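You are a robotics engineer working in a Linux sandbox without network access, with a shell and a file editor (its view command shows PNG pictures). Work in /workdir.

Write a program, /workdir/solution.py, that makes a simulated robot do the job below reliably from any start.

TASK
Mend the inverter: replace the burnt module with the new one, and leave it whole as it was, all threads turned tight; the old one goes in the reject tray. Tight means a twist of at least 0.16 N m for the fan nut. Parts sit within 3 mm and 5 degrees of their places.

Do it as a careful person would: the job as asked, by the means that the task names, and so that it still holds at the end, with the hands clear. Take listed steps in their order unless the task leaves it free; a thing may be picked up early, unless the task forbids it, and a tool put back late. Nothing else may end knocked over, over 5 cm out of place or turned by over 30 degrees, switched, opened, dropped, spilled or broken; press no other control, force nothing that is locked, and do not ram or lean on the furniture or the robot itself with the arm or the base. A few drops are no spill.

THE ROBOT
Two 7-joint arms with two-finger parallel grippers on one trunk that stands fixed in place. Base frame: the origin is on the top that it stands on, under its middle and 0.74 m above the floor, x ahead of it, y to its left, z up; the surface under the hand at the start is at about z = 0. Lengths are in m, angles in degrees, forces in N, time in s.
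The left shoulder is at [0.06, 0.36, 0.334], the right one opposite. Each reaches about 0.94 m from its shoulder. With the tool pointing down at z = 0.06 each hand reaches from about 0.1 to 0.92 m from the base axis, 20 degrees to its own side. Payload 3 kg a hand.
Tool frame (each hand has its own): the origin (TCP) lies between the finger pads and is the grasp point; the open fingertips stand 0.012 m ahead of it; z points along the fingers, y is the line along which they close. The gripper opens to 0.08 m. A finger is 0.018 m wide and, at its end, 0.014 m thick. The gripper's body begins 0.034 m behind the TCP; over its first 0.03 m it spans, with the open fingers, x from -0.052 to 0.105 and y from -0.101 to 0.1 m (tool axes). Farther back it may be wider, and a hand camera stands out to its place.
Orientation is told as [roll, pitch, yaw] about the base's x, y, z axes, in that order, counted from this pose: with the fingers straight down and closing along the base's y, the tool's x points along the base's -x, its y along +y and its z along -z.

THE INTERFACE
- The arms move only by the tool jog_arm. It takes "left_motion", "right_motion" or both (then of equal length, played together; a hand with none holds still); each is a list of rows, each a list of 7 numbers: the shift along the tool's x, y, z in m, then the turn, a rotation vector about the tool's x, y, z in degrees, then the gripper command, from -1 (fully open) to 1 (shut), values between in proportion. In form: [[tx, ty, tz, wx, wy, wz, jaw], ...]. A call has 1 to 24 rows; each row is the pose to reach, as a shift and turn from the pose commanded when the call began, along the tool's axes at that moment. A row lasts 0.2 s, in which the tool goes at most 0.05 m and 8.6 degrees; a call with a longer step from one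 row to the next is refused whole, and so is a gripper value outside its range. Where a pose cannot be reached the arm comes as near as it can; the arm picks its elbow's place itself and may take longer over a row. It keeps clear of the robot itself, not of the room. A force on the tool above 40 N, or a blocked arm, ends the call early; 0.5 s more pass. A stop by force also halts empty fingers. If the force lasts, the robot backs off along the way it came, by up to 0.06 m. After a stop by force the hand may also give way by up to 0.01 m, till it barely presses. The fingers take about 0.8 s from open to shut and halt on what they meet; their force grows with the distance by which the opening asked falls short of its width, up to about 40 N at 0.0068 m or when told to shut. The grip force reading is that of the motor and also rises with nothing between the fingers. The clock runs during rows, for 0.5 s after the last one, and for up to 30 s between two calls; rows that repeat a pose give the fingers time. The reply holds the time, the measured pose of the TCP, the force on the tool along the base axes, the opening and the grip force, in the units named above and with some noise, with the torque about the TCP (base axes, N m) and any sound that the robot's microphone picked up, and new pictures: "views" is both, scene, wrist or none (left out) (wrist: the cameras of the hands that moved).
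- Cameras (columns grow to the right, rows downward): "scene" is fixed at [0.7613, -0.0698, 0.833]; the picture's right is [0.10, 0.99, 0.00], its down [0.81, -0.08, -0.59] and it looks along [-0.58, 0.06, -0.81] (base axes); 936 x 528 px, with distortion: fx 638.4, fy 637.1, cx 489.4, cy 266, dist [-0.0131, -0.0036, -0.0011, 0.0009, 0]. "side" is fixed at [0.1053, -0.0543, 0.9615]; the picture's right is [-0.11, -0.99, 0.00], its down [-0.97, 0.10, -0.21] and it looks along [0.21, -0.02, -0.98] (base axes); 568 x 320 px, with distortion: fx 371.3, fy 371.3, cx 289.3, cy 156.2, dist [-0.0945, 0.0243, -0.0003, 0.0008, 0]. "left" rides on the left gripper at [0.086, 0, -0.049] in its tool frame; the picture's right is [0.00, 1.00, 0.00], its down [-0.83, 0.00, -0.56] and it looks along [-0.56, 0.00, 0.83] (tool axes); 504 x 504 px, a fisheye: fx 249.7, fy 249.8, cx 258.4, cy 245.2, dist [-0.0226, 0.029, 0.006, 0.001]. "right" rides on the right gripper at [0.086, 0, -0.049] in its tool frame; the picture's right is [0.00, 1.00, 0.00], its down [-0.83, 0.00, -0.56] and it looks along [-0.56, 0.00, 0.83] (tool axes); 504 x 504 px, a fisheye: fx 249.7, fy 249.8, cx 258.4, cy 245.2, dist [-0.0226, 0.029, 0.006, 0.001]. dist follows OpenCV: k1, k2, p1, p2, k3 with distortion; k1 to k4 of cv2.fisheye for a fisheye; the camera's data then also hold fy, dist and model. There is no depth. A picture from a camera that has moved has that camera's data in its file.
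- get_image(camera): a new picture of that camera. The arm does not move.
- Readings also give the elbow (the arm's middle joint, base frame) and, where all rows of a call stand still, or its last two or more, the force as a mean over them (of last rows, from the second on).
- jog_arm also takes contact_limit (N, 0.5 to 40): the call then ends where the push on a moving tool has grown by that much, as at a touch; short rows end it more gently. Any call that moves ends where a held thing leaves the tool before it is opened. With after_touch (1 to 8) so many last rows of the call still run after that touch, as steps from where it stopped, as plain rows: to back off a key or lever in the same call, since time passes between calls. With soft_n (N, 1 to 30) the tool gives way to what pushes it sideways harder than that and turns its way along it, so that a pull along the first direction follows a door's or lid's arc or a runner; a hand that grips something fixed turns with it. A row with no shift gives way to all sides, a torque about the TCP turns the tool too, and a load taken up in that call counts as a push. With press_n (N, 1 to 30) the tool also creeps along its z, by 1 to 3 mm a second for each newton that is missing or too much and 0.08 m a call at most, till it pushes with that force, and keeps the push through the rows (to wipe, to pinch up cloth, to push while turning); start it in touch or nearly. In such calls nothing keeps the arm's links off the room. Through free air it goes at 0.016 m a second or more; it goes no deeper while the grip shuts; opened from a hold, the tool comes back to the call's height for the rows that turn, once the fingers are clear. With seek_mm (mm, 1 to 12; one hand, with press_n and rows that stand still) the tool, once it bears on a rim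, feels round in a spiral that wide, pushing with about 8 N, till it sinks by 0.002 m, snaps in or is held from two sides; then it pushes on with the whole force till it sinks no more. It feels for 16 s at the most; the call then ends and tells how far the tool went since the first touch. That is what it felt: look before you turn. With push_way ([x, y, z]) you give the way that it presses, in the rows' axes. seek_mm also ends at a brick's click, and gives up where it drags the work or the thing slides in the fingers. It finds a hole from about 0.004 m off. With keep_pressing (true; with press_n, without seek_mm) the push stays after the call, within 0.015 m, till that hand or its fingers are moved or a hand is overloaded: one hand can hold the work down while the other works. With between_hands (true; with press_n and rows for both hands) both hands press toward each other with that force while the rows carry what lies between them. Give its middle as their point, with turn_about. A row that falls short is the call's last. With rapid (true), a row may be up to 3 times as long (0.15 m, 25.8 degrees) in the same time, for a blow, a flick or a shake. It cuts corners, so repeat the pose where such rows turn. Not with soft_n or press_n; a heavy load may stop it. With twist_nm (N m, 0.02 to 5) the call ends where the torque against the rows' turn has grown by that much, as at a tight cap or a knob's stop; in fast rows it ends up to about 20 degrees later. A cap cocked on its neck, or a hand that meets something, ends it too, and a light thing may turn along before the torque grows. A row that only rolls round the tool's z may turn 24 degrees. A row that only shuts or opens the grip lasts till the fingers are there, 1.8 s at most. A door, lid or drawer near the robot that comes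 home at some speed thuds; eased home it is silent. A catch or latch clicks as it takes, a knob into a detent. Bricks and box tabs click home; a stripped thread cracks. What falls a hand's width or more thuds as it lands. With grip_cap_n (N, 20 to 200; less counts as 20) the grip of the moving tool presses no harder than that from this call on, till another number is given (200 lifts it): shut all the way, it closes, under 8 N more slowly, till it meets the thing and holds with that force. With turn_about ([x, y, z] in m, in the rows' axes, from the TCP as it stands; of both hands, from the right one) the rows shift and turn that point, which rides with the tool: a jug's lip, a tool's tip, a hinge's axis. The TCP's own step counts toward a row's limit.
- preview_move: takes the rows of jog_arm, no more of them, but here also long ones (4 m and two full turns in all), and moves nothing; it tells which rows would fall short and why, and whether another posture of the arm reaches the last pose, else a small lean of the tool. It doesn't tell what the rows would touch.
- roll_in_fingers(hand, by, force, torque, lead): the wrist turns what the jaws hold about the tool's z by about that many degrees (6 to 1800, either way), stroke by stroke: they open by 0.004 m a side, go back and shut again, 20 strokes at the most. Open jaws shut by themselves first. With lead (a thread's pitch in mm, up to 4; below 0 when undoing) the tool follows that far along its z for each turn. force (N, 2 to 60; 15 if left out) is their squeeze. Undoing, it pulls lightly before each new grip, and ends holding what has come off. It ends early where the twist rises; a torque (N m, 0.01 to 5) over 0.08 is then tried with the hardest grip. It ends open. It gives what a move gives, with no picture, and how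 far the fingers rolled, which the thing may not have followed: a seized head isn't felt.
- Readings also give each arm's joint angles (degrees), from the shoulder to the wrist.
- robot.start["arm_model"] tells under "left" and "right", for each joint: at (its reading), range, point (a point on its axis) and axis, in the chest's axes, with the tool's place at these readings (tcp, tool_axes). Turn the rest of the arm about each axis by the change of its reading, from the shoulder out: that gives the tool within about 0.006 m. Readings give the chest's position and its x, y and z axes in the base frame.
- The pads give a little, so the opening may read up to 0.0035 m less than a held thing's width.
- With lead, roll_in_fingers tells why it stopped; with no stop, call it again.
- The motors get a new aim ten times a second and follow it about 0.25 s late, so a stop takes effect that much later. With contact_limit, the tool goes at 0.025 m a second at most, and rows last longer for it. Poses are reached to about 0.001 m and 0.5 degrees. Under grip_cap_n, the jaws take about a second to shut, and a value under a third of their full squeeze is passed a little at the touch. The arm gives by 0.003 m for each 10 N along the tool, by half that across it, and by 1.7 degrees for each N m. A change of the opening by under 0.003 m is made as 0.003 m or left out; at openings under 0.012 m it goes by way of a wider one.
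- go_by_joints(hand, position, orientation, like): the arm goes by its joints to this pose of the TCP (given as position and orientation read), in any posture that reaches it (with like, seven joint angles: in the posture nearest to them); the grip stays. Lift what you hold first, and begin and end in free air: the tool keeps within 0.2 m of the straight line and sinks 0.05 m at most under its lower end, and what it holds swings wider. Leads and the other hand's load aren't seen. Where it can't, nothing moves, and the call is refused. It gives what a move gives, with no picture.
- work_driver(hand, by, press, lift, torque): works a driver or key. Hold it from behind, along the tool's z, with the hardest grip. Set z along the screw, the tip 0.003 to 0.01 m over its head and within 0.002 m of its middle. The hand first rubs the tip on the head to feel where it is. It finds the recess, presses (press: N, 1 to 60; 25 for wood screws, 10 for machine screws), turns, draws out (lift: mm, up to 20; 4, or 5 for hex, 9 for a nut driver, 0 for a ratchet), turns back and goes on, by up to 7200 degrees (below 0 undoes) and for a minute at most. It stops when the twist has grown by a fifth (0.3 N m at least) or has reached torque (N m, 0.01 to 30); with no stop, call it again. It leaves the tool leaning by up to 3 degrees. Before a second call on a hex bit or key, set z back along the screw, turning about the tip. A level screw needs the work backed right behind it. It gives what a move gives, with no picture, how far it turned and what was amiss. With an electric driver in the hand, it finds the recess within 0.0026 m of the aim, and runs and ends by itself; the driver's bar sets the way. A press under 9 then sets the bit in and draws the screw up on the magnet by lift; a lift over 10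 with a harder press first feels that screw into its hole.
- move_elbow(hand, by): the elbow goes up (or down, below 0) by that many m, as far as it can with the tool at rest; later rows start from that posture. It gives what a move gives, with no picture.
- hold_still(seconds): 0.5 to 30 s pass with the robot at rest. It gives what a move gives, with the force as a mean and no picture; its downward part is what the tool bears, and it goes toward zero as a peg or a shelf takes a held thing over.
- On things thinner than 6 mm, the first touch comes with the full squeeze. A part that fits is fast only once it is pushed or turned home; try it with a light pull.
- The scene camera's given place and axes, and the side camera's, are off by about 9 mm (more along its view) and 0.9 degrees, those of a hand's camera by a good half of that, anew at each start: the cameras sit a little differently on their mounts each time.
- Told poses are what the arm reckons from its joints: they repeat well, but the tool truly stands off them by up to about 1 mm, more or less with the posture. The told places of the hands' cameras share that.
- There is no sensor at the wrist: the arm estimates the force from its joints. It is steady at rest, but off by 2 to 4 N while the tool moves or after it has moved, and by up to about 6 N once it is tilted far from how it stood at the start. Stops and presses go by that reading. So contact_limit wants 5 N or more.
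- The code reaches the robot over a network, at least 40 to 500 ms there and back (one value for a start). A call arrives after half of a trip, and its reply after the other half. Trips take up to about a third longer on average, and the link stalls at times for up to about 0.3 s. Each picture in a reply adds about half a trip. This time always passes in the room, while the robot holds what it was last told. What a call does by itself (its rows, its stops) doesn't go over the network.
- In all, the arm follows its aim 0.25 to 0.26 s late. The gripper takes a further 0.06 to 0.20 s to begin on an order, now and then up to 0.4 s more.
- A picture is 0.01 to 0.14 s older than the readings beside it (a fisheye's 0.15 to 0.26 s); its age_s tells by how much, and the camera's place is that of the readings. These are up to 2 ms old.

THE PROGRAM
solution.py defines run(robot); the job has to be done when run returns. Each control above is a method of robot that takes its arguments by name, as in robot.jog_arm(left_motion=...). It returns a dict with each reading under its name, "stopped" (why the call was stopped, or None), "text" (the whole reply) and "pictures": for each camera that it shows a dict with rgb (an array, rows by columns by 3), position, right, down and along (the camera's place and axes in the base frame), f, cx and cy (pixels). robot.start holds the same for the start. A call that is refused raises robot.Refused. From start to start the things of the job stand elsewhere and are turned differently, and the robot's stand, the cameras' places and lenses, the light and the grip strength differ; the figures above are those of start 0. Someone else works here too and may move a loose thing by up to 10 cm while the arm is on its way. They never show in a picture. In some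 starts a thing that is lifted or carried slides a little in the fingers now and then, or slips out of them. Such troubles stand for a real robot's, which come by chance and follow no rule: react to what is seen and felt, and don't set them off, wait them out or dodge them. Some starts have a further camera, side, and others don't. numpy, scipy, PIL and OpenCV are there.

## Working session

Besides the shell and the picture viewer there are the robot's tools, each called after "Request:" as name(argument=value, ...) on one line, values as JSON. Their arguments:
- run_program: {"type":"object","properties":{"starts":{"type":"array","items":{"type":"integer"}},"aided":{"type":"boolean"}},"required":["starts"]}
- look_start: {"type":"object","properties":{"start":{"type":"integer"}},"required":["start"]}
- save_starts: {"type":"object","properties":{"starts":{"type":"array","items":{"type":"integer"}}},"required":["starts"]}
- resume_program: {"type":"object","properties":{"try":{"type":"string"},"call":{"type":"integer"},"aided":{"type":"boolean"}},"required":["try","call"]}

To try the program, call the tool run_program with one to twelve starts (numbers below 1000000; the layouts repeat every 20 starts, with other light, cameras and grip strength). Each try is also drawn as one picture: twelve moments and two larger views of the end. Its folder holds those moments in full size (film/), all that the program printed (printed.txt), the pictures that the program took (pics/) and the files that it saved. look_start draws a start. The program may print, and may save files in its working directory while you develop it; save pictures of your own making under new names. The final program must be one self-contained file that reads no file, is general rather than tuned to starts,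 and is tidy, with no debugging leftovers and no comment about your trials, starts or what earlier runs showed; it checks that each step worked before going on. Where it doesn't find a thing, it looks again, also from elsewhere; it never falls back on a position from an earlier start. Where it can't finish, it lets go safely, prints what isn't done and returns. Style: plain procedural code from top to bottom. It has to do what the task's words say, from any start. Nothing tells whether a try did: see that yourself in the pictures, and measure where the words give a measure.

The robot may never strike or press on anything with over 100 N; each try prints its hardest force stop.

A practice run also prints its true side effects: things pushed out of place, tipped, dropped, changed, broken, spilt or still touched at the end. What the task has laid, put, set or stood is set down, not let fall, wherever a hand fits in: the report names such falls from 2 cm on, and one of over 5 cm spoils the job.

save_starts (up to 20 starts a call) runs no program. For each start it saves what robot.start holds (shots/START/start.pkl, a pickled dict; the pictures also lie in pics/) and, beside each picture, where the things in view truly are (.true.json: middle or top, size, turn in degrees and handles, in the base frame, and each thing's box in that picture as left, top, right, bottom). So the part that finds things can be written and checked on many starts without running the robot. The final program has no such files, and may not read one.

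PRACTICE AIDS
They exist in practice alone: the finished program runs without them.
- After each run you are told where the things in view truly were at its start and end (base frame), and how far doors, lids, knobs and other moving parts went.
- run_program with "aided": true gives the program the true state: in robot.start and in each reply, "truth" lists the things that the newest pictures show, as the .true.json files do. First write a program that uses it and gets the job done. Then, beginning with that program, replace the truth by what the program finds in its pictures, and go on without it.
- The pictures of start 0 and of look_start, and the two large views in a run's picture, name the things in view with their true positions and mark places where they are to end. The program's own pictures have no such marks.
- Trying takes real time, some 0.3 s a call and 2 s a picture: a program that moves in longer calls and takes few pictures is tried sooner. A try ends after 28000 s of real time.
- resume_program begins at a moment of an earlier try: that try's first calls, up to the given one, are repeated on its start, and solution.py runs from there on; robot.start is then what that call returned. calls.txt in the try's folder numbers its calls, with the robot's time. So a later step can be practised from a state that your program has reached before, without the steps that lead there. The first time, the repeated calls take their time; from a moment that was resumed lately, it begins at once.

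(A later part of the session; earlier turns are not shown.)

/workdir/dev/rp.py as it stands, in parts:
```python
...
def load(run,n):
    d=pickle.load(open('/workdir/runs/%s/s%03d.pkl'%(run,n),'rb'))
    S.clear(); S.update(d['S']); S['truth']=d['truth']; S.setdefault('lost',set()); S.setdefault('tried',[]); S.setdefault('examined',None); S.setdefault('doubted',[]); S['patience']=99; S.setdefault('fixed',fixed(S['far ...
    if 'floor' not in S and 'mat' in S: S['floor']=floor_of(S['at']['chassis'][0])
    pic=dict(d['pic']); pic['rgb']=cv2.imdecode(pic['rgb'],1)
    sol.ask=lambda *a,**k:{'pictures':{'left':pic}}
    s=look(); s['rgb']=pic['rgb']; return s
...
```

```bash
cd /workdir; sed -n 900,1330p dev/sol.py
```

```text
        S['opening'] = opening_for(model, grasp)
        travel(goal(0.03))
        if find(name) > 0.012 + 0.003 * tries:
            continue
        S['tried'].append(goal(0))
        glide(goal(0.03))
        if find(name) > 0.005 + 0.003 * tries:
            continue
        settle(goal(0.03))
        glide(goal(0.02), step=0.004)
        left = feel_down(goal(0))
        if left > 0.004:
            raise Trouble(f'the fingers met something beside the {name}')
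        if left > 0.0012:
            nudge(-0.0015)
        close_on(name, span(model, grasp))
        S['tried'].clear()
        return grasp
    raise Trouble(f'the {name} does not stay in its place')


def close_on(name, size):
    set_fingers(0, grip_cap_n=34 if name in NUTS else 200)
    if abs(width() - size) > 0.004 or width() < EMPTY:
        raise Trouble(f'the fingers did not close on the {name}')


def lift(name, grasp):
    """Draw the gripped thing out slowly, and unless the chassis comes with it, take it up to carrying height."""
    start, fitted = hand(), S['fitted']
    clearance = 0.042 if name == 'heat sink' and where(name)[0][2] > 0.04 else 0.012
    S['held'], S['grip'], S['examined'], S['fitted'] = name, inverse(grasp), None, fitted - {name}
    glide(backed_off(start, 0.03) if edgewise(grasp) else raised(start, clearance), 20, 0.003)
    if S['reading']['left_force'][2] < -11:
        move(start, 0.002)
        S['held'], S['fitted'] = None, fitted
        raise Trouble(f'the {name} is fast on the chassis')
    rise()


def pick_up(name):
    lift(name, reach_for(name))


def let_go():
    if S['held']:
        S['at'][S['held']], S['held'] = where(S['held']), None
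    set_fingers(max(S['opening'], width() + 0.014))
    if hand()[0][2] < CARRY - 0.02:
        move(backed_off(hand(), 0.02), 0.01)
    rise()


def set_down(pose):
    """Lower the held thing until it stands at this pose, let go, and see that it is there unless it is to topple."""
    name, goal = S['held'], compose(pose, inverse(S['grip']))
    travel(goal)
    if not move(raised(goal, 0.015), 0.005, contact_limit=8) or feel_down(raised(goal, -0.005)) > 0.012:
        S['blocked'] += placed(MODELS[name]['blocks'], pose)
        raise Trouble(f'something is in the way of the {name}')
    let_go()
    if tilt_of(pose[1]) > ASKEW:
        S['lost'].add(name)
    elif find(name) > 0.03:
        raise Trouble(f'the {name} did not stay where it was put')


def floor_under(points):
    cells = np.clip(np.round((points[..., :2] + [0, 0.5]) / 0.005).astype(int), 0, 199)
    return S['floor'][cells[..., 0], cells[..., 1]]


def footprint(boxes):
    return np.array([centre + R @ ((half + 0.005) * [i, j, 0]) for centre, R, half in boxes for i, j in product((-1, 0, 1), repeat=2)])


def free_spot(name):
    """Reserve a pose on even ground, if it can be on the mat and near the chassis, where the hand can leave a part and take it again."""
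    model = MODELS[name]
    grasp = inverse(S['grip']) if name == S['held'] else grasp_on(model)
    attitude, swing = stance(grasp), np.sign(lean_of(grasp[1] @ DOWN)) * (LEANS[0] - LEANS[1])
    again = compose((NIL, attitude.T), grasp_on(model)) if tilt_of(attitude) < 60 else compose((NIL, turned(grasp[1] @ Y, swing)), grasp)
    hands = [box for way_held in (grasp, again) for box in placed(hand_blocks(opening_for(model, way_held)), way_held)]
    corners = footprint(placed(model['blocks'], (NIL, LEVEL)))
    tips = footprint(placed(finger_blocks(opening_for(model, grasp))[::3], grasp) if model is NUT else placed(model['blocks'], (NIL, LEVEL)))
    reserved = [box for other, spot in S['spots'].items() if other != name for box in placed(MODELS[other]['blocks'], spot)]
    solid, loose = boxes_except(name), boxes_except(name, 'chassis', *S['fitted']) + reserved + S['blocked']
    upright = [box for box in obstacles(name) + reserved if box[0][2] > 0]
    rows, columns = np.nonzero(S['floor'][::2, ::2])
    points = 0.01 * np.array(list(product(range(8, rows.max()), range(columns.min(), columns.max())))) - [0, 0.5]
    points = points[np.abs(np.linalg.norm(points - SHOULDER, axis=1) - 0.54) < 0.22]
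    costs = np.linalg.norm(points - where('chassis')[0][:2], axis=1) + 0.3 * (floor_under(points) != MAT)
    ranked = sorted((cost + 0.0005 * abs(yaw) - room, k, yaw, room)
                    for k, cost in enumerate(costs.tolist()) for yaw in range(-135, 181, 45) for room in (1, 0.4))
    spots = [(points[k], yaw, room) for _, k, yaw, room in ranked]
    if name in S['spots']:
        spots.insert(0, (S['spots'][name][0][:2], yaw_of(S['spots'][name][1]), 0.7))
    height = -lowest(placed(model['blocks'], (NIL, attitude)))
    for point, yaw, room in spots:
        floor = floor_under(point)
        pose = np.r_[point, floor + height], turned(Z, yaw) @ attitude
        if np.any(floor_under(pose[0] + corners @ pose[1].T) != floor) or np.any(floor_under(pose[0] + tips @ pose[1].T) > floor):
            continue
        body = placed(model['blocks'], pose)
        if (not any(cramped(compose(pose, way_held)) for way_held in (grasp, again))
                and gap(body, loose) > 0.03 * room and gap(body, solid) > 0.018 * room
                and gap([(*compose(pose, box[:2]), box[2]) for box in hands], upright) > 0.008 * room and reachable(compose(pose, grasp))):
            S['spots'][name] = pose
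            return pose
    raise Trouble(f'there is no free spot for the {name}')


def lay_aside():
    """Take the held thing to a free spot, see that nothing has come there meanwhile, and set it down."""
    name = S['held']
    rise()
    spot = free_spot(name)
    for _ in range(4):
        shot = look_from(compose(spot, inverse(S['grip'])))
        see_in_hand(shot)
        for other in sorted(set(S['at']) - S['fitted'] - S['lost'] - {name, 'chassis'}):
            if np.linalg.norm(where(other)[0] - spot[0]) < 0.2:
                see(other, shot, 0.016) or see(other, shot, 0.14)
        planned, spot = spot, free_spot(name)
        if apart(planned, spot) < 0.02:
            break
    set_down(spot)


def held_true(name):
    """Whether the part sits in the fingers well enough to be fitted; a nut has to turn about its own axis."""
    if name in NUTS and (np.hypot(*S['grip'][0][:2]) > 0.0013 or tilt_of(S['grip'][1] @ DOWN) > 1):
        return False
    return apart(S['grip'], inverse(grasp_on(MODELS[name]))) < 0.01


def pick_up_true(name):
    """Pick a part up, laying it aside and taking it anew until it sits upright and square in the fingers."""
    for _ in range(6):
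        pick_up(name)
        if held_true(name):
            return
        lay_aside()
    raise Trouble(f'the {name} cannot be taken squarely')


def withdraw():
    """After a mishap: lay aside what is still held, or else open the fingers, go up, and count the part's place as unknown."""
    if S['held']:
        glide(above(hand()), 20)
        lay_aside()
    else:
        S['lost'] |= S['handled'] - S['fitted']
        let_go()


def put_down_here():
    """As the last resort: lower what is held until it bears on something, and let go."""
    S['lost'] |= S['handled'] - S['fitted']
    if S['held']:
        with suppress(Trouble):
            move(raised(hand(), MAT - hand()[0][2]), 0.003, contact_limit=6)
    let_go()


# The steps of the repair

def holds_on(play=0.001):
    """Try the gripped part with a light pull; tell whether it gives by less than play."""
    height = hand()[0][2]
    nudge(-0.003)
    lifted = hand()[0][2] - height
    nudge(0.003)
    return lifted < play


def turn_nut(degrees):
    nudge(PITCH * degrees / 720, degrees)


def take_new_grip(name, degrees):
    """Open, go back over the last stroke and close again, following the thread."""
    set_fingers(opening_for(NUT, grasp_on(NUT)))
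    nudge(PITCH * degrees / 720, -degrees)
    close_on(name, span(NUT, grasp_on(NUT)))


def unscrew(name):
    reach_for(name, middle_yaw(where(name)[0]) - STROKE / 2)
    for stroke in range(12):
        turn_nut(-STROKE)
        if stroke >= 5 and not holds_on():
            return lift(name, grasp_on(NUT))
        take_new_grip(name, -STROKE)
    raise Trouble(f'the {name} does not come off')


def take_off(name):
    """Take a part off the inverter and lay it aside; one that has fallen out of the way or out of reach can wait."""
    if name in S['fitted'] or name in S['lost'] and search(name) and where(name)[0][2] > 0.04 and choose_grasp(name):
        (unscrew if name in NUTS and name in S['fitted'] else pick_up)(name)
        lay_aside()


def tidy_up():
    """Lay aside whatever has come to lie on the chassis or on another part, the uppermost first."""
    parts = set(SEATS) - S['fitted'] - {'burnt module'}
    for name in sorted(parts & S['lost']):
        find(name)
    for name in sorted(parts, key=lambda name: -where(name)[0][2]):
        if gap(boxes_of(name), boxes_except(name)) < 0.003:
            pick_up(name)
            lay_aside()


def place_in_tray(name):
    """A pose in the tray, level if it can be, that leaves room for the fingers and that the arm can reach."""
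    tray, options = levelled(where('reject tray'), MAT + 0.004 + MODULE['rest']), []
    for x, y, yaw, lean in product((0, 0.025, -0.025), (0, 0.01, -0.01), range(-180, 180, 30), (0, 20, -20)):
        pose = compose(tray, (np.array([x, y, 0.0004 * abs(lean)]), turned(Z, yaw) @ turned(X, lean)))
        goal = compose(pose, inverse(S['grip']))
        room = gap(placed(hand_blocks(width() + 0.014), goal) + placed([CASE], pose), obstacles(name))
        if room > 0.001:
            options.append((0.1 * np.hypot(x, y) + 0.001 * abs(lean) + 0.00001 * abs(wrist_turn(goal)) - min(room, 0.006), pose, goal))
    for _, pose, goal in sorted(options, key=lambda option: option[0]):
        if reachable(goal):
            return pose
    raise Trouble('the reject tray is out of reach')


def in_tray(name):
    return np.all(np.abs(compose(inverse(where('reject tray')), where(name))[0]) < [0.05, 0.04, 0.012])


def reject(name):
    if name in S['lost']:
        find(name)
    if name not in S['fitted'] and in_tray(name):
        return
    pick_up_true(name)
    for _ in range(4):
        pose = place_in_tray(name)
        shot = look_from(compose(pose, inverse(S['grip'])))
        see_in_hand(shot)
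        if find('reject tray', shot) < 0.005:
            return set_down(pose)
    raise Trouble('the reject tray does not stay in its place')


def line_up(name, height, offset, yaw):
    """Hold the part this high over its seat, seeing both it and the chassis."""
    def target():
        point, R = seat(name)
        return point + R @ np.r_[offset, height], R if yaw is None else turned(Z, yaw + 90)

    for _ in range(5):
        goal = compose(target(), inverse(S['grip']))
        if apart(raised(hand(), goal[0][2] - hand()[0][2]), goal) > 0.008:
            travel(goal)
        else:
            glide(goal)
            settle(goal)
        shot = look()
        if not see_in_hand(shot) or not held_true(name):
            raise Trouble(f'the {name} has shifted in the fingers')
        find('chassis', shot)
        if apart(where(name), target()) < 0.0015:
            return settle(compose(target(), inverse(S['grip'])))
    raise Trouble(f'the {name} could not be lined up')


OFFSETS = [0.0012 * np.array(offset) for offset in ((0, 0), (0, 0), (0, 1), (0, -1), (1, 0), (-1, 0))]


def lower_into_seat(name, height):
    for offset in OFFSETS:
        line_up(name, height, offset, None)
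        goal, left = raised(hand(), seat(name)[0][2] - where(name)[0][2] - 0.003), 1.0
        while left > 0.0045:
            before, left = left, feel_down(goal)
            if before - left < 0.001:
                break
        if left < 0.0062:
            return
        glide(raised(goal, height + 0.003), 20, 0.003)
    raise Trouble(f'the {name} does not go into its seat')


def press_home():
    """Push the module into its socket, a little harder each time, until it snaps in."""
    for steps in range(1, 11):
        nudge(0.001)
        if 'snap' in S['reading']['text']:
            break
    nudge(0.001 * (1 - steps))
    if not holds_on(0.0016):
        raise Trouble('the new module does not snap in')


def fit_part(name):
    if name in S['fitted']:
        return
    pick_up_true(name)
    lower_into_seat(name, {'new module': 0.014, 'heat sink': 0.044, 'fan bracket': 0.014}[name])
    if name == 'new module':
        press_home()
    let_go()
    check_seated(name)
    S['fitted'].add(name)


def check_seated(name):
    shot = look()
    find('chassis', shot)
    find(name, shot)
    if np.linalg.norm(where(name)[0] - seat(name)[0]) > 0.0025 or angle_of(where(name)[1] @ seat(name)[1].T) > 4:
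        raise Trouble(f'the {name} does not sit right')


def start_nut(name):
    """Set the nut on its stud and turn it until the thread holds it."""
    pick_up_true(name)
    straighten()
    for offset in OFFSETS:
        line_up(name, 0.011, offset, middle_yaw(seat(name)[0]) + STROKE / 2)
        feel_down(raised(hand(), -0.009))
        nudge(0.001)
        turn_nut(STROKE)
        if holds_on():
            S['fitted'].add(name)
            S['strokes'][name] = 1
            return let_go()
        glide(raised(hand(), 0.008), 20)
    raise Trouble(f'the {name} does not catch the thread')


def run_down(name):
    """Screw the nut on until it is close to the bracket."""
    if name not in S['fitted']:
        start_nut(name)
    reach_for(name, middle_yaw(where(name)[0]) + STROKE / 2)
    for stroke in range(7 - S['strokes'][name]):
        if stroke:
            take_new_grip(name, STROKE)
        turn_nut(STROKE)
        S['strokes'][name] += 1
    if not holds_on(0.0023):
        lift(name, grasp_on(NUT))
        raise Trouble(f'the {name} has come off again')
    let_go()


def stalls(name):
    """Turn the nut on a little; tell whether it stands still while the fingers ride over its corners twice."""
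    reach_for(name, -30)
    narrowest, corners, riding = width(), 0, False
    for _ in range(9):
        before = width()
        turn_nut(15)
        if riding and width() < before - 0.0003:
            narrowest, riding = width(), False
        narrowest = min(narrowest, width())
        if not riding and width() > narrowest + 0.0006:
            corners, riding = corners + 1, True
        if corners == 2:
            break
    let_go()
    return corners == 2


def tighten(names):
    """Tighten the nuts in turn, so that the heat sink stays level, until neither turns any further."""
    for _ in range(10):
        if all([stalls(name) for name in names]):
            return
    raise Trouble('the nuts do not come tight')


def inspect(names):
    travel((np.r_[where('chassis')[0][:2], CARRY], turned(Z, -90) @ DOWN))
    for name in names:
        check_seated(name)
    rise(0.25)


def attempt(step, *arguments):
    """Do a step, withdrawing and beginning it anew after a mishap; tell whether it got done."""
    for _ in range(6):
        try:
            step(*arguments)
            return True
        except Trouble as trouble:
            print('Mishap:', trouble)
            hopeless = isinstance(trouble, Missing)
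        for remedy in (withdraw, withdraw, put_down_here):
            try:
                remedy()
                break
            except Trouble as trouble:
                print('Mishap while withdrawing:', trouble)
        if hopeless:
            break
    return False


def carry_out(steps):
    """Do the steps in their order until one fails; give the names of those that are left."""
    for number, (_, *step) in enumerate(steps):
        if not attempt(*step):
            return [text for text, *_ in steps[number:]]
    return []


def run(robot):
    S.update(robot=robot, reading=robot.start, opening=0.08, at={}, lost=set(), held=None, grip=None, handled=set(), tried=[],
             examined=None, doubted=[], patience=24, spots={}, blocked=[], strokes={}, fitted={'burnt module', 'heat sink', 'fan bracket', *NUTS})
    steps = [('find the parts', survey)]
    steps += [(f'take off the {name}', take_off, name) for name in (*NUTS, 'fan bracket', 'heat sink')]
    steps += [('clear the chassis', tidy_up), ('put the burnt module in the reject tray', reject, 'burnt module')]
    steps += [(f'fit the {name}', fit_part, name) for name in ('new module', 'heat sink', 'fan bracket')]
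    steps += [(f'screw on the {name}', run_down, name) for name in NUTS]
    steps += [('tighten the nuts', tighten, NUTS), ('check the inverter', inspect, ('fan bracket', *NUTS))]
    left = carry_out(steps)
    if 0 < len(left) < len(steps):
        print(f'Could not {left[0]}; going through the steps once more.')
        left = carry_out(steps[1:])
    print('Not done: ' + '; '.join(left) if left else 'The inverter is mended.')
```

```bash
cd /workdir/dev; cat t28.py; echo ------; cat t30.py; echo ------; cat rp.py; echo ------; cat t18.py; echo -----; cat wrap.py; echo ----; cat h_drop3.py; nproc; uptime
```

```text
from rp import *
sol.straighten=lambda:None
CASES=[('028_start42',17,'fan bracket',(.285,0.0)),('028_start42',32,'fan bracket',(.285,0.0)),('028_start42',70,'fan bracket',(.285,0.0)),('026_start12',16,'fan bracket',(.3836,-.011)),('026_start5',16,'fan bracket',(.3845,-.0611)),
('026_start4',16,'fan bracket',(.3356,-.0106)),('026_start15',34,'heat sink',(.3314,.1417)),('026_start18',29,'heat sink',(.3098,.0267))]
ims=[]
for run,n,name,place in [CASES[int(k)] for k in sys.argv[1]]:
    shots=[load(run,n+k) for k in range(3)]; it=iter(shots); sol.look_from=lambda v:next(it)
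    t0=time.time(); pose,sup=examine(name,np.array(place))
    out=''
    if pose:
        ims+=[draw(s,MODELS[name],pose,boxes_except(name),size=280,k=2) for s in shots]
        S['at'][name]=pose; S['lost'].discard(name); S['tried']=[]; pickle.dump(dict(S),open('/tmp/S_%s_%d.pkl'%(run,n),'wb')); ch=choose_grasp(name); out='none'
        if ch:
            g,a=ch; goal=compose(where(name),a); M=goal[1]@DOWN
            out='edge %d %s lean %.0f roll %.0f wrist %.0f tcp z %.1f stance %.0f room %.1f'%(edgewise(g),(g[0]*1e3).round(),lean_of(M),np.degrees(np.arcsin(M[2,1])),wrist_turn(goal),goal[0][2]*1e3,tilt_of(stance(g)),1e3*gap(placed(hand_blocks(opening_for(MODELS[name],g)),goal),obstacles(name)))
    print(run,name,pose and np.round(pose[0]*1e3),pose and Rot.from_matrix(pose[1]).as_euler('ZXY',degrees=True).round(),round(sup),'%.0fs'%(time.time()-t0),out,flush=True)
save(ims,3,sys.argv[2])
------
from rp import *
import re
ims=[]; C=[]
for st in (0,1,4,5,7,8,13,15,17,2,12,18):
    run='029_start%d'%st
    L=open('/workdir/runs/%s/log.txt'%run).read().split('\n'); armed=None
    for i,l in enumerate(L):
        if l.startswith('DROP'): armed=l
        if armed and l.startswith('>> examine'):
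            name=l.split("'")[1]; ns=[]; j=i
            while not L[j].startswith(('<< examine','!! examine')):
                if L[j].startswith('  shot'): ns.append(int(L[j].split()[1]))
                j+=1
            s=load(run,ns[-1]); tn={'heat sink': 'finned heat sink'}.get(name,name); t=[t for t in truth(tn) if 'centre' in t][0]
            print(run,name,ns,l[-20:],L[j][11:],t['centre'],t['yaw'],t['tilt']); armed=None
            C.append((run,ns,name,eval(l.split("'")[3]),t['centre'],t['yaw'],t['tilt']))
pickle.dump(C,open('/workdir/dev/cases029.pkl','wb'))
K=[c for c in C if c[2]=='heat sink']
for part,out in ((K[:4],'view/a.png'),(K[4:8],'view/b.png')):
    save([draw(load(c[0],n),None,(np.array(c[4]),LEVEL),size=280,k=1.8) for c in part for n in c[1]],3,out)
------
import sys,time,pickle,glob; sys.path.insert(0,'/workdir/dev')
import sol
from sol import *
_fit=sol.fit; Q=[]
def _f(*a,**k):
    r=_fit(*a,**k); Q.append(round(float(r[1]),2)); return r
sol.fit=_f
sol.reachable=lambda g: abs(wrist_turn(g))<152 and np.linalg.norm(backed_off(g,.21)[0]-[.06,.36,.334])<.7
def load(run,n):
    d=pickle.load(open('/workdir/runs/%s/s%03d.pkl'%(run,n),'rb'))
    S.clear(); S.update(d['S']); S['truth']=d['truth']; S.setdefault('lost',set()); S.setdefault('tried',[]); S.setdefault('examined',None); S.setdefault('doubted',[]); S['patience']=99; S.setdefault('fixed',fixed(S['far']))
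    if 'floor' not in S and 'mat' in S: S['floor']=floor_of(S['at']['chassis'][0])
    pic=dict(d['pic']); pic['rgb']=cv2.imdecode(pic['rgb'],1)
    sol.ask=lambda *a,**k:{'pictures':{'left':pic}}
    s=look(); s['rgb']=pic['rgb']; return s
def truth(name): return [t for t in S['truth'] if t['name']==name]
def draw(s, model=None, pose=None, others=(), k=2.0, box=None, size=None):
    im=s['rgb']
    if size:
        c=project(s,pose[0][None])[0]; x0,y0=np.clip(c-size/2,0,504-size).astype(int); box=(x0,y0,x0+size,y0+size)
    box=box or (0,0,504,504)
    im=cv2.resize(im[box[1]:box[3],box[0]:box[2]],None,fx=k,fy=k,interpolation=cv2.INTER_CUBIC)
    if model:
        P,_,off=match(s,model['edges'],pose,placed(model['blocks'],pose)+list(others),2)
        for p,o in zip(project(s,P),off): cv2.circle(im,tuple(np.round((p-box[:2]+.5)*k-.5).astype(int).tolist()),1,(0,255,0) if abs(o)<.9 else (255,0,0),-1)
    return im
def save(ims, cols, out='view/a.png'):
    ims=list(ims)
    while len(ims)%cols: ims.append(ims[0]*0)
    cv2.imwrite('/workdir/'+out,np.vstack([np.hstack(ims[i:i+cols]) for i in range(0,len(ims),cols)])[:,:,::-1])
def fixed(far): return placed([BENCH,*TRUNK,block(far-.185,0,.15,1,-.1,MAT)],(NIL,LEVEL))+placed([LEAFLET],(far*X,turned(Y,20)))

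def floor_of(c):
    x,y=np.meshgrid(.005*np.arange(200),.005*np.arange(200)-.5,indexing='ij'); u,v=x-c[0],y-c[1]
    return ((u>-.127)&(u<.173)&(abs(v)<.39))*(MAT+PAD*((abs(u+.047)<.04)&(abs(v+.175)<.045)))
------
# replay all see / inhand calls of given names; report errors incl. tilt
from rp import *
import re,collections
names=sys.argv[1].split(','); st=collections.defaultdict(list)
TN={'chassis': 'inverter chassis', 'heat sink': 'finned heat sink', 'left nut': 'fan nut', 'right nut': 'fan nut'}
for run in sys.argv[2:]:
    L=open('/workdir/runs/%s/log.txt'%run).read().split('\n')
    for i,l in enumerate(L):
        if "!! check_seated" in l: break
        if not l.startswith('  shot'): continue
        n=int(l.split()[1]); s=None
        if n<=5: continue
        for m in L[i+1:i+7]:
            if m.startswith('>> check'): continue
            g=re.match(r'  see (.*?) (0\.\d+) (True|False) \[([\d.]*)',m); h=re.match(r'  inhand (.*?) (True|False) \[([\d.]*)',m)
            if not (g or h): break
            name=(g or h)[1]
            if name not in names: continue
            s=s or load(run,n); Q.clear()
            if g: ok0,q0=g[3]=='True',float(g[4] or 0); ok=see(name,s,float(g[2]))
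            else: ok0,q0=h[2]=='True',float(h[3]); ok=see_in_hand(s)
            pose=where(name); c=[t for t in truth(TN.get(name,name)) if 'centre' in t]
            if ok!=ok0: print('  differ',run,n,name,bool(h),ok0,q0,ok,max(Q))
            if ok and c:
                p=pose[0]+(pose[1]@[.018,0,.047] if name=='chassis' else 0); t=min(c,key=lambda t:np.linalg.norm(p-t['centre'])); e=np.linalg.norm(p-t['centre'])*1e3; et=abs(tilt_of(pose[1])-t['tilt'])
                if e>2.2 or et>4: print('  bad',run,n,name,bool(h),'e %.1f tilt %.1f/%d q %.2f'%(e,tilt_of(pose[1]),t['tilt'],max(Q)))
                st[name+(' hand' if h else '')].append((e,et,q0,max(Q)))
for k,v in st.items(): v=np.array(v); print('  %-22s n%d err %.2f/%.1f tilt %.2f/%.1f q old %.2f/%.2f new %.2f/%.2f'%(k,len(v),v[:,0].mean(),v[:,0].max(),v[:,1].mean(),v[:,1].max(),v[:,2].mean(),v[:,2].min(),v[:,3].mean(),v[:,3].min()))
-----


# ---- dev wrapper ----
import pickle, time, sys, traceback
_f = open('log.txt', 'a', buffering=1)
_N = [0, 0]
def _w(*a): print(*a, file=_f)
def _r(x, n=4): return np.round(np.array(x, float), n).tolist()
def _p(pose): return '%s y%.1f t%.1f' % (_r(pose[0] * 1000, 1), yaw_of(pose[1]), tilt_of(pose[1]))
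_ask = ask
def ask(control, **a):
    r = _ask(control, **a)
    _N[0] += 1
    if control == 'get_image':
        _N[1] += 1
        S['truth'] = r.get('truth', [])
        pic = {k: v for k, v in r['pictures']['left'].items()}
        pic['rgb'] = cv2.imencode('.png', pic['rgb'])[1]
        with open('s%03d.pkl' % _N[1], 'wb') as f:
            pickle.dump({'pic': pic, 'truth': S['truth'], 'S': {k: ({a: b for a, b in v.items() if a != 'pictures'} if k == 'reading' else v) for k, v in S.items() if k != 'robot'}}, f)
        _w('  shot', _N[1])
    elif control == 'preview_move':
        _w('  preview', [l[:200] for l in r['text'].split('\n')][:2])
    else:
        extra = [l[:220] for l in r['text'].split('\n') if not l.startswith(('left', 'right', 'chest', 'time_s'))]
        _w('%d t%.0f %s n%d %s %s F%s T%s w%.1f %s %s %s' % (_N[0], r['time_s'], control[:3], len(a.get('left_motion', [])), _r(np.array(r['left_position']) * 1000, 1), r['left_orientation'], r['left_force'], r['left_ft_torque'][2], r['left_gripper_width'] * 1000, r['left_gripper_force'], str(np.round(r['left_joint angles']).astype(int).tolist()).replace(' ', ''), extra or ''))
    return r
_TN = {'chassis': 'inverter chassis', 'heat sink': 'finned heat sink', 'left nut': 'fan nut', 'right nut': 'fan nut'}
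def _err(name):
    pose = where(name)
    c = [t for t in S.get('truth', []) if t['name'] == _TN.get(name, name) and 'centre' in t]
    if not c or pose is None: return ''
    p = pose[0] + (pose[1] @ [0.018, 0, 0.047] if name == 'chassis' else 0)
    t = min(c, key=lambda t: np.linalg.norm(t['centre'] - p))
    return 'err %s yaw %s tilt %s' % (_r((p - t['centre']) * 1000, 1), t['yaw'] + 90, t.get('tilt'))
_Q = []
_fit = fit
def fit(*a, **k):
    r = _fit(*a, **k); _Q.append(round(float(r[1]), 2)); return r
_see = see
def see(name, shot, radius):
    _Q.clear(); t0 = time.process_time(); ok = _see(name, shot, radius)
    _w('  see', name, radius, ok, sorted(_Q)[::-1][:4], _p(where(name)) if ok else '', _err(name), '%.1fs' % (time.process_time() - t0))
    return ok
_sih = see_in_hand
def see_in_hand(shot):
    _Q.clear(); ok = _sih(shot)
    d = compose(grasp_on(MODELS[S['held']]), S['grip'])
    _w('  inhand', S['held'], ok, sorted(_Q)[::-1][:4], 'slide', _r(d[0] * 1000, 1), _r(Rot.from_matrix(d[1]).as_rotvec(degrees=True), 1), _p(where(S['held'])), _err(S['held']))
    return ok
def _show(r):
    if isinstance(r, tuple) and len(r) == 2 and isinstance(r[0], np.ndarray): return _p(r)
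    if isinstance(r, tuple): return ' | '.join(_show(x) for x in r)
    return str(_r(r) if isinstance(r, (np.ndarray, float)) else r)
def _traced(fn):
    def g(*a, **k):
        _w('>>', fn.__name__, [_show(x) for x in a if not isinstance(x, dict)]); t0 = time.process_time()
        try:
            r = fn(*a, **k)
        except Trouble as t:
            _w('!!', fn.__name__, t); raise
        if r is not None or fn.__name__ == 'choose_grasp': _w('<<', fn.__name__, _show(r), '%.1fs' % (time.process_time() - t0))
        if fn.__name__ == 'search' and r: _w('  found', _p(where(a[0])), _err(a[0]))
        if fn.__name__ == 'choose_grasp' and r:
            g0 = compose(where(a[0]), r[1]); M = g0[1] @ DOWN
            _w('  grasp', _r(g0[0] * 1000, 1), 'lean %.0f roll %.0f wrist %.0f rel %.0f stance %.0f' % (lean_of(M), np.degrees(np.arcsin(M[2, 1])), wrist_turn(g0), lean_of(r[0][1] @ DOWN), tilt_of(stance(r[0]))))
        return r
    return g
for _n in 'survey calibrate take_off reject fit_part run_down start_nut stalls inspect withdraw free_spot choose_grasp line_up press_home set_down holds_on place_in_tray check_seated lay_aside put_down_here examine search tidy_up pick_up_true'.split():
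    globals()[_n] = _traced(globals()[_n])
_run = run
def run(robot):
    try:
        _run(robot)
    except Exception:
        _w(traceback.format_exc()); raise
    _w('mount', _r(S['mount'][:3] * 1000, 2), _r(np.degrees(S['mount'][3:]), 2))
    import resource
    print('time', S['reading']['time_s'], 'cpu %.0f' % time.process_time(), 'MB', resource.getrusage(0).ru_maxrss // 1024)
----

_ask2 = ask
_D = {'rng': None, 'n': {}}
def ask(control, **a):
    name = S['held']
    if _D['rng'] is None:
        st = S['robot'].start; _D['rng'] = np.random.default_rng(int(abs(st['left_position'][0] * 1e4 + st['right_position'][1] * 1e5)) + SEED)
    rng = _D['rng']
    if control == 'jog_arm' and name in DROPS and 'left_motion' in a and np.hypot(*a['left_motion'][-1][:2]) > 0.1 and tilt_of(where(name)[1]) < 10:
        rows = a['left_motion']; c = where('chassis')[0]
        near = [k for k, r in enumerate(rows) if 0.01 < np.linalg.norm((hand()[0] + hand()[1] @ r[:3] - c)[:2]) < 0.11]
        key = name, 'new module' in S['fitted']
        if near and key not in _D['n']:
            _D['n'][key] = 1
            if rng.random() < DROPS[name][key[1]]:
                k = max(0, int(rng.choice(near)) - 1); jaw = 1 - (width() + .008) / .04
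                rows = [r if i < k else r[:6] + [jaw] for i, r in enumerate(rows[:k + 3])]
                _ask2('jog_arm', left_motion=rows)
                r = _ask2('jog_arm', left_motion=[[0, 0, 0, 0, 0, 0, 1]]); _w('DROP', name, 'row', k); print('DROP', name)
                return {**r, 'stopped': 'the held thing left the tool'}
    return _ask2(control, **a)
class _Enough(BaseException): pass
def run_down(name): raise _Enough()
_run2 = run
def run(robot):
    try: _run2(robot)
    except _Enough: print('REACHED THE NUTS', S['reading']['time_s'], 'cpu %.0f' % time.process_time())
2
 01:30:03 up 18:43,  0 users,  load average: 0.09, 1.19, 3.40
```

```bash
cd /workdir/dev; python - <<'E'
import pickle
for c in pickle.load(open('cases029.pkl','rb')): print(c)
E
python t30.py >/dev/null; cat ed.py
```

```text
('029_start0', [20, 21, 22], 'heat sink', [0.3227, 0.1099], [0.34, 0.094, 0.047], -86.0, 90)
('029_start1', [16, 17, 18], 'fan bracket', [0.3699, -0.0827], [0.399, -0.066, 0.073], -90.0, 41)
('029_start1', [25, 26, 27], 'heat sink', [0.3536, -0.0219], [0.26, -0.037, 0.043], -105.0, 180)
('029_start4', [21, 22, 23], 'fan bracket', [0.3188, 0.0165], [0.352, 0.026, 0.074], -86.0, 33)
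('029_start4', [30, 31, 32], 'heat sink', [0.3226, 0.1093], [0.336, 0.105, 0.047], -83.0, 90)
('029_start5', [16, 17, 18], 'fan bracket', [0.3695, -0.0334], [0.354, -0.005, 0.084], -90.0, 0)
('029_start5', [40, 41, 42], 'heat sink', [0.3515, 0.0921], [0.384, 0.072, 0.047], -78.0, 90)
('029_start7', [16, 17, 18], 'fan bracket', [0.3697, -0.0327], [0.399, -0.013, 0.074], -91.0, 40)
('029_start7', [25, 26, 27], 'heat sink', [0.3524, 0.0275], [0.241, 0.011, 0.032], -56.0, 164)
('029_start8', [20, 21, 22], 'heat sink', [0.2702, 0.0728], [0.285, 0.108, 0.066], -79.0, 43)
('029_start13', [16, 17, 18], 'fan bracket', [0.3947, -0.0261], [0.447, -0.072, 0.026], -168.0, 158)
('029_start15', [16, 17, 18], 'fan bracket', [0.3342, -0.0108], [0.338, 0.008, 0.047], -90.0, 90)
('029_start15', [24, 25, 26], 'heat sink', [0.3127, 0.0775], [0.345, 0.054, 0.057], -89.0, 134)
('029_start17', [16, 17, 18], 'fan bracket', [0.2843, -0.1108], [0.296, -0.131, 0.046], -92.0, 134)
('029_start17', [24, 25, 26], 'heat sink', [0.2618, -0.0226], [0.293, -0.047, 0.047], -86.0, 90)
('029_start2', [16, 17, 18], 'fan bracket', [0.2684, 0.0174], [0.255, 0.046, 0.09], -88.0, 4)
('029_start2', [45, 46, 47], 'fan bracket', [0.2822, -0.0083], [0.296, -0.031, 0.048], -98.0, 124)
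('029_start12', [16, 17, 18], 'fan bracket', [0.3843, -0.0109], [0.391, -0.024, 0.045], -98.0, 140)
('029_start18', [16, 17, 18], 'fan bracket', [0.3357, -0.0604], [0.346, -0.059, 0.047], -91.0, 90)
s=open('/workdir/dev/sol.py').read()
def rep(a,b,new):
    global s
    assert s.count(a)==1,(a,s.count(a))
    i=s.index(a); j=s.index(b,i) if b else len(s)
    s=s[:i]+new+s[j:]
def sub(a,b):
    global s
    assert s.count(a)==1,(a,s.count(a)); s=s.replace(a,b)
def done(): open('/workdir/dev/sol.py','w').write(s)
```

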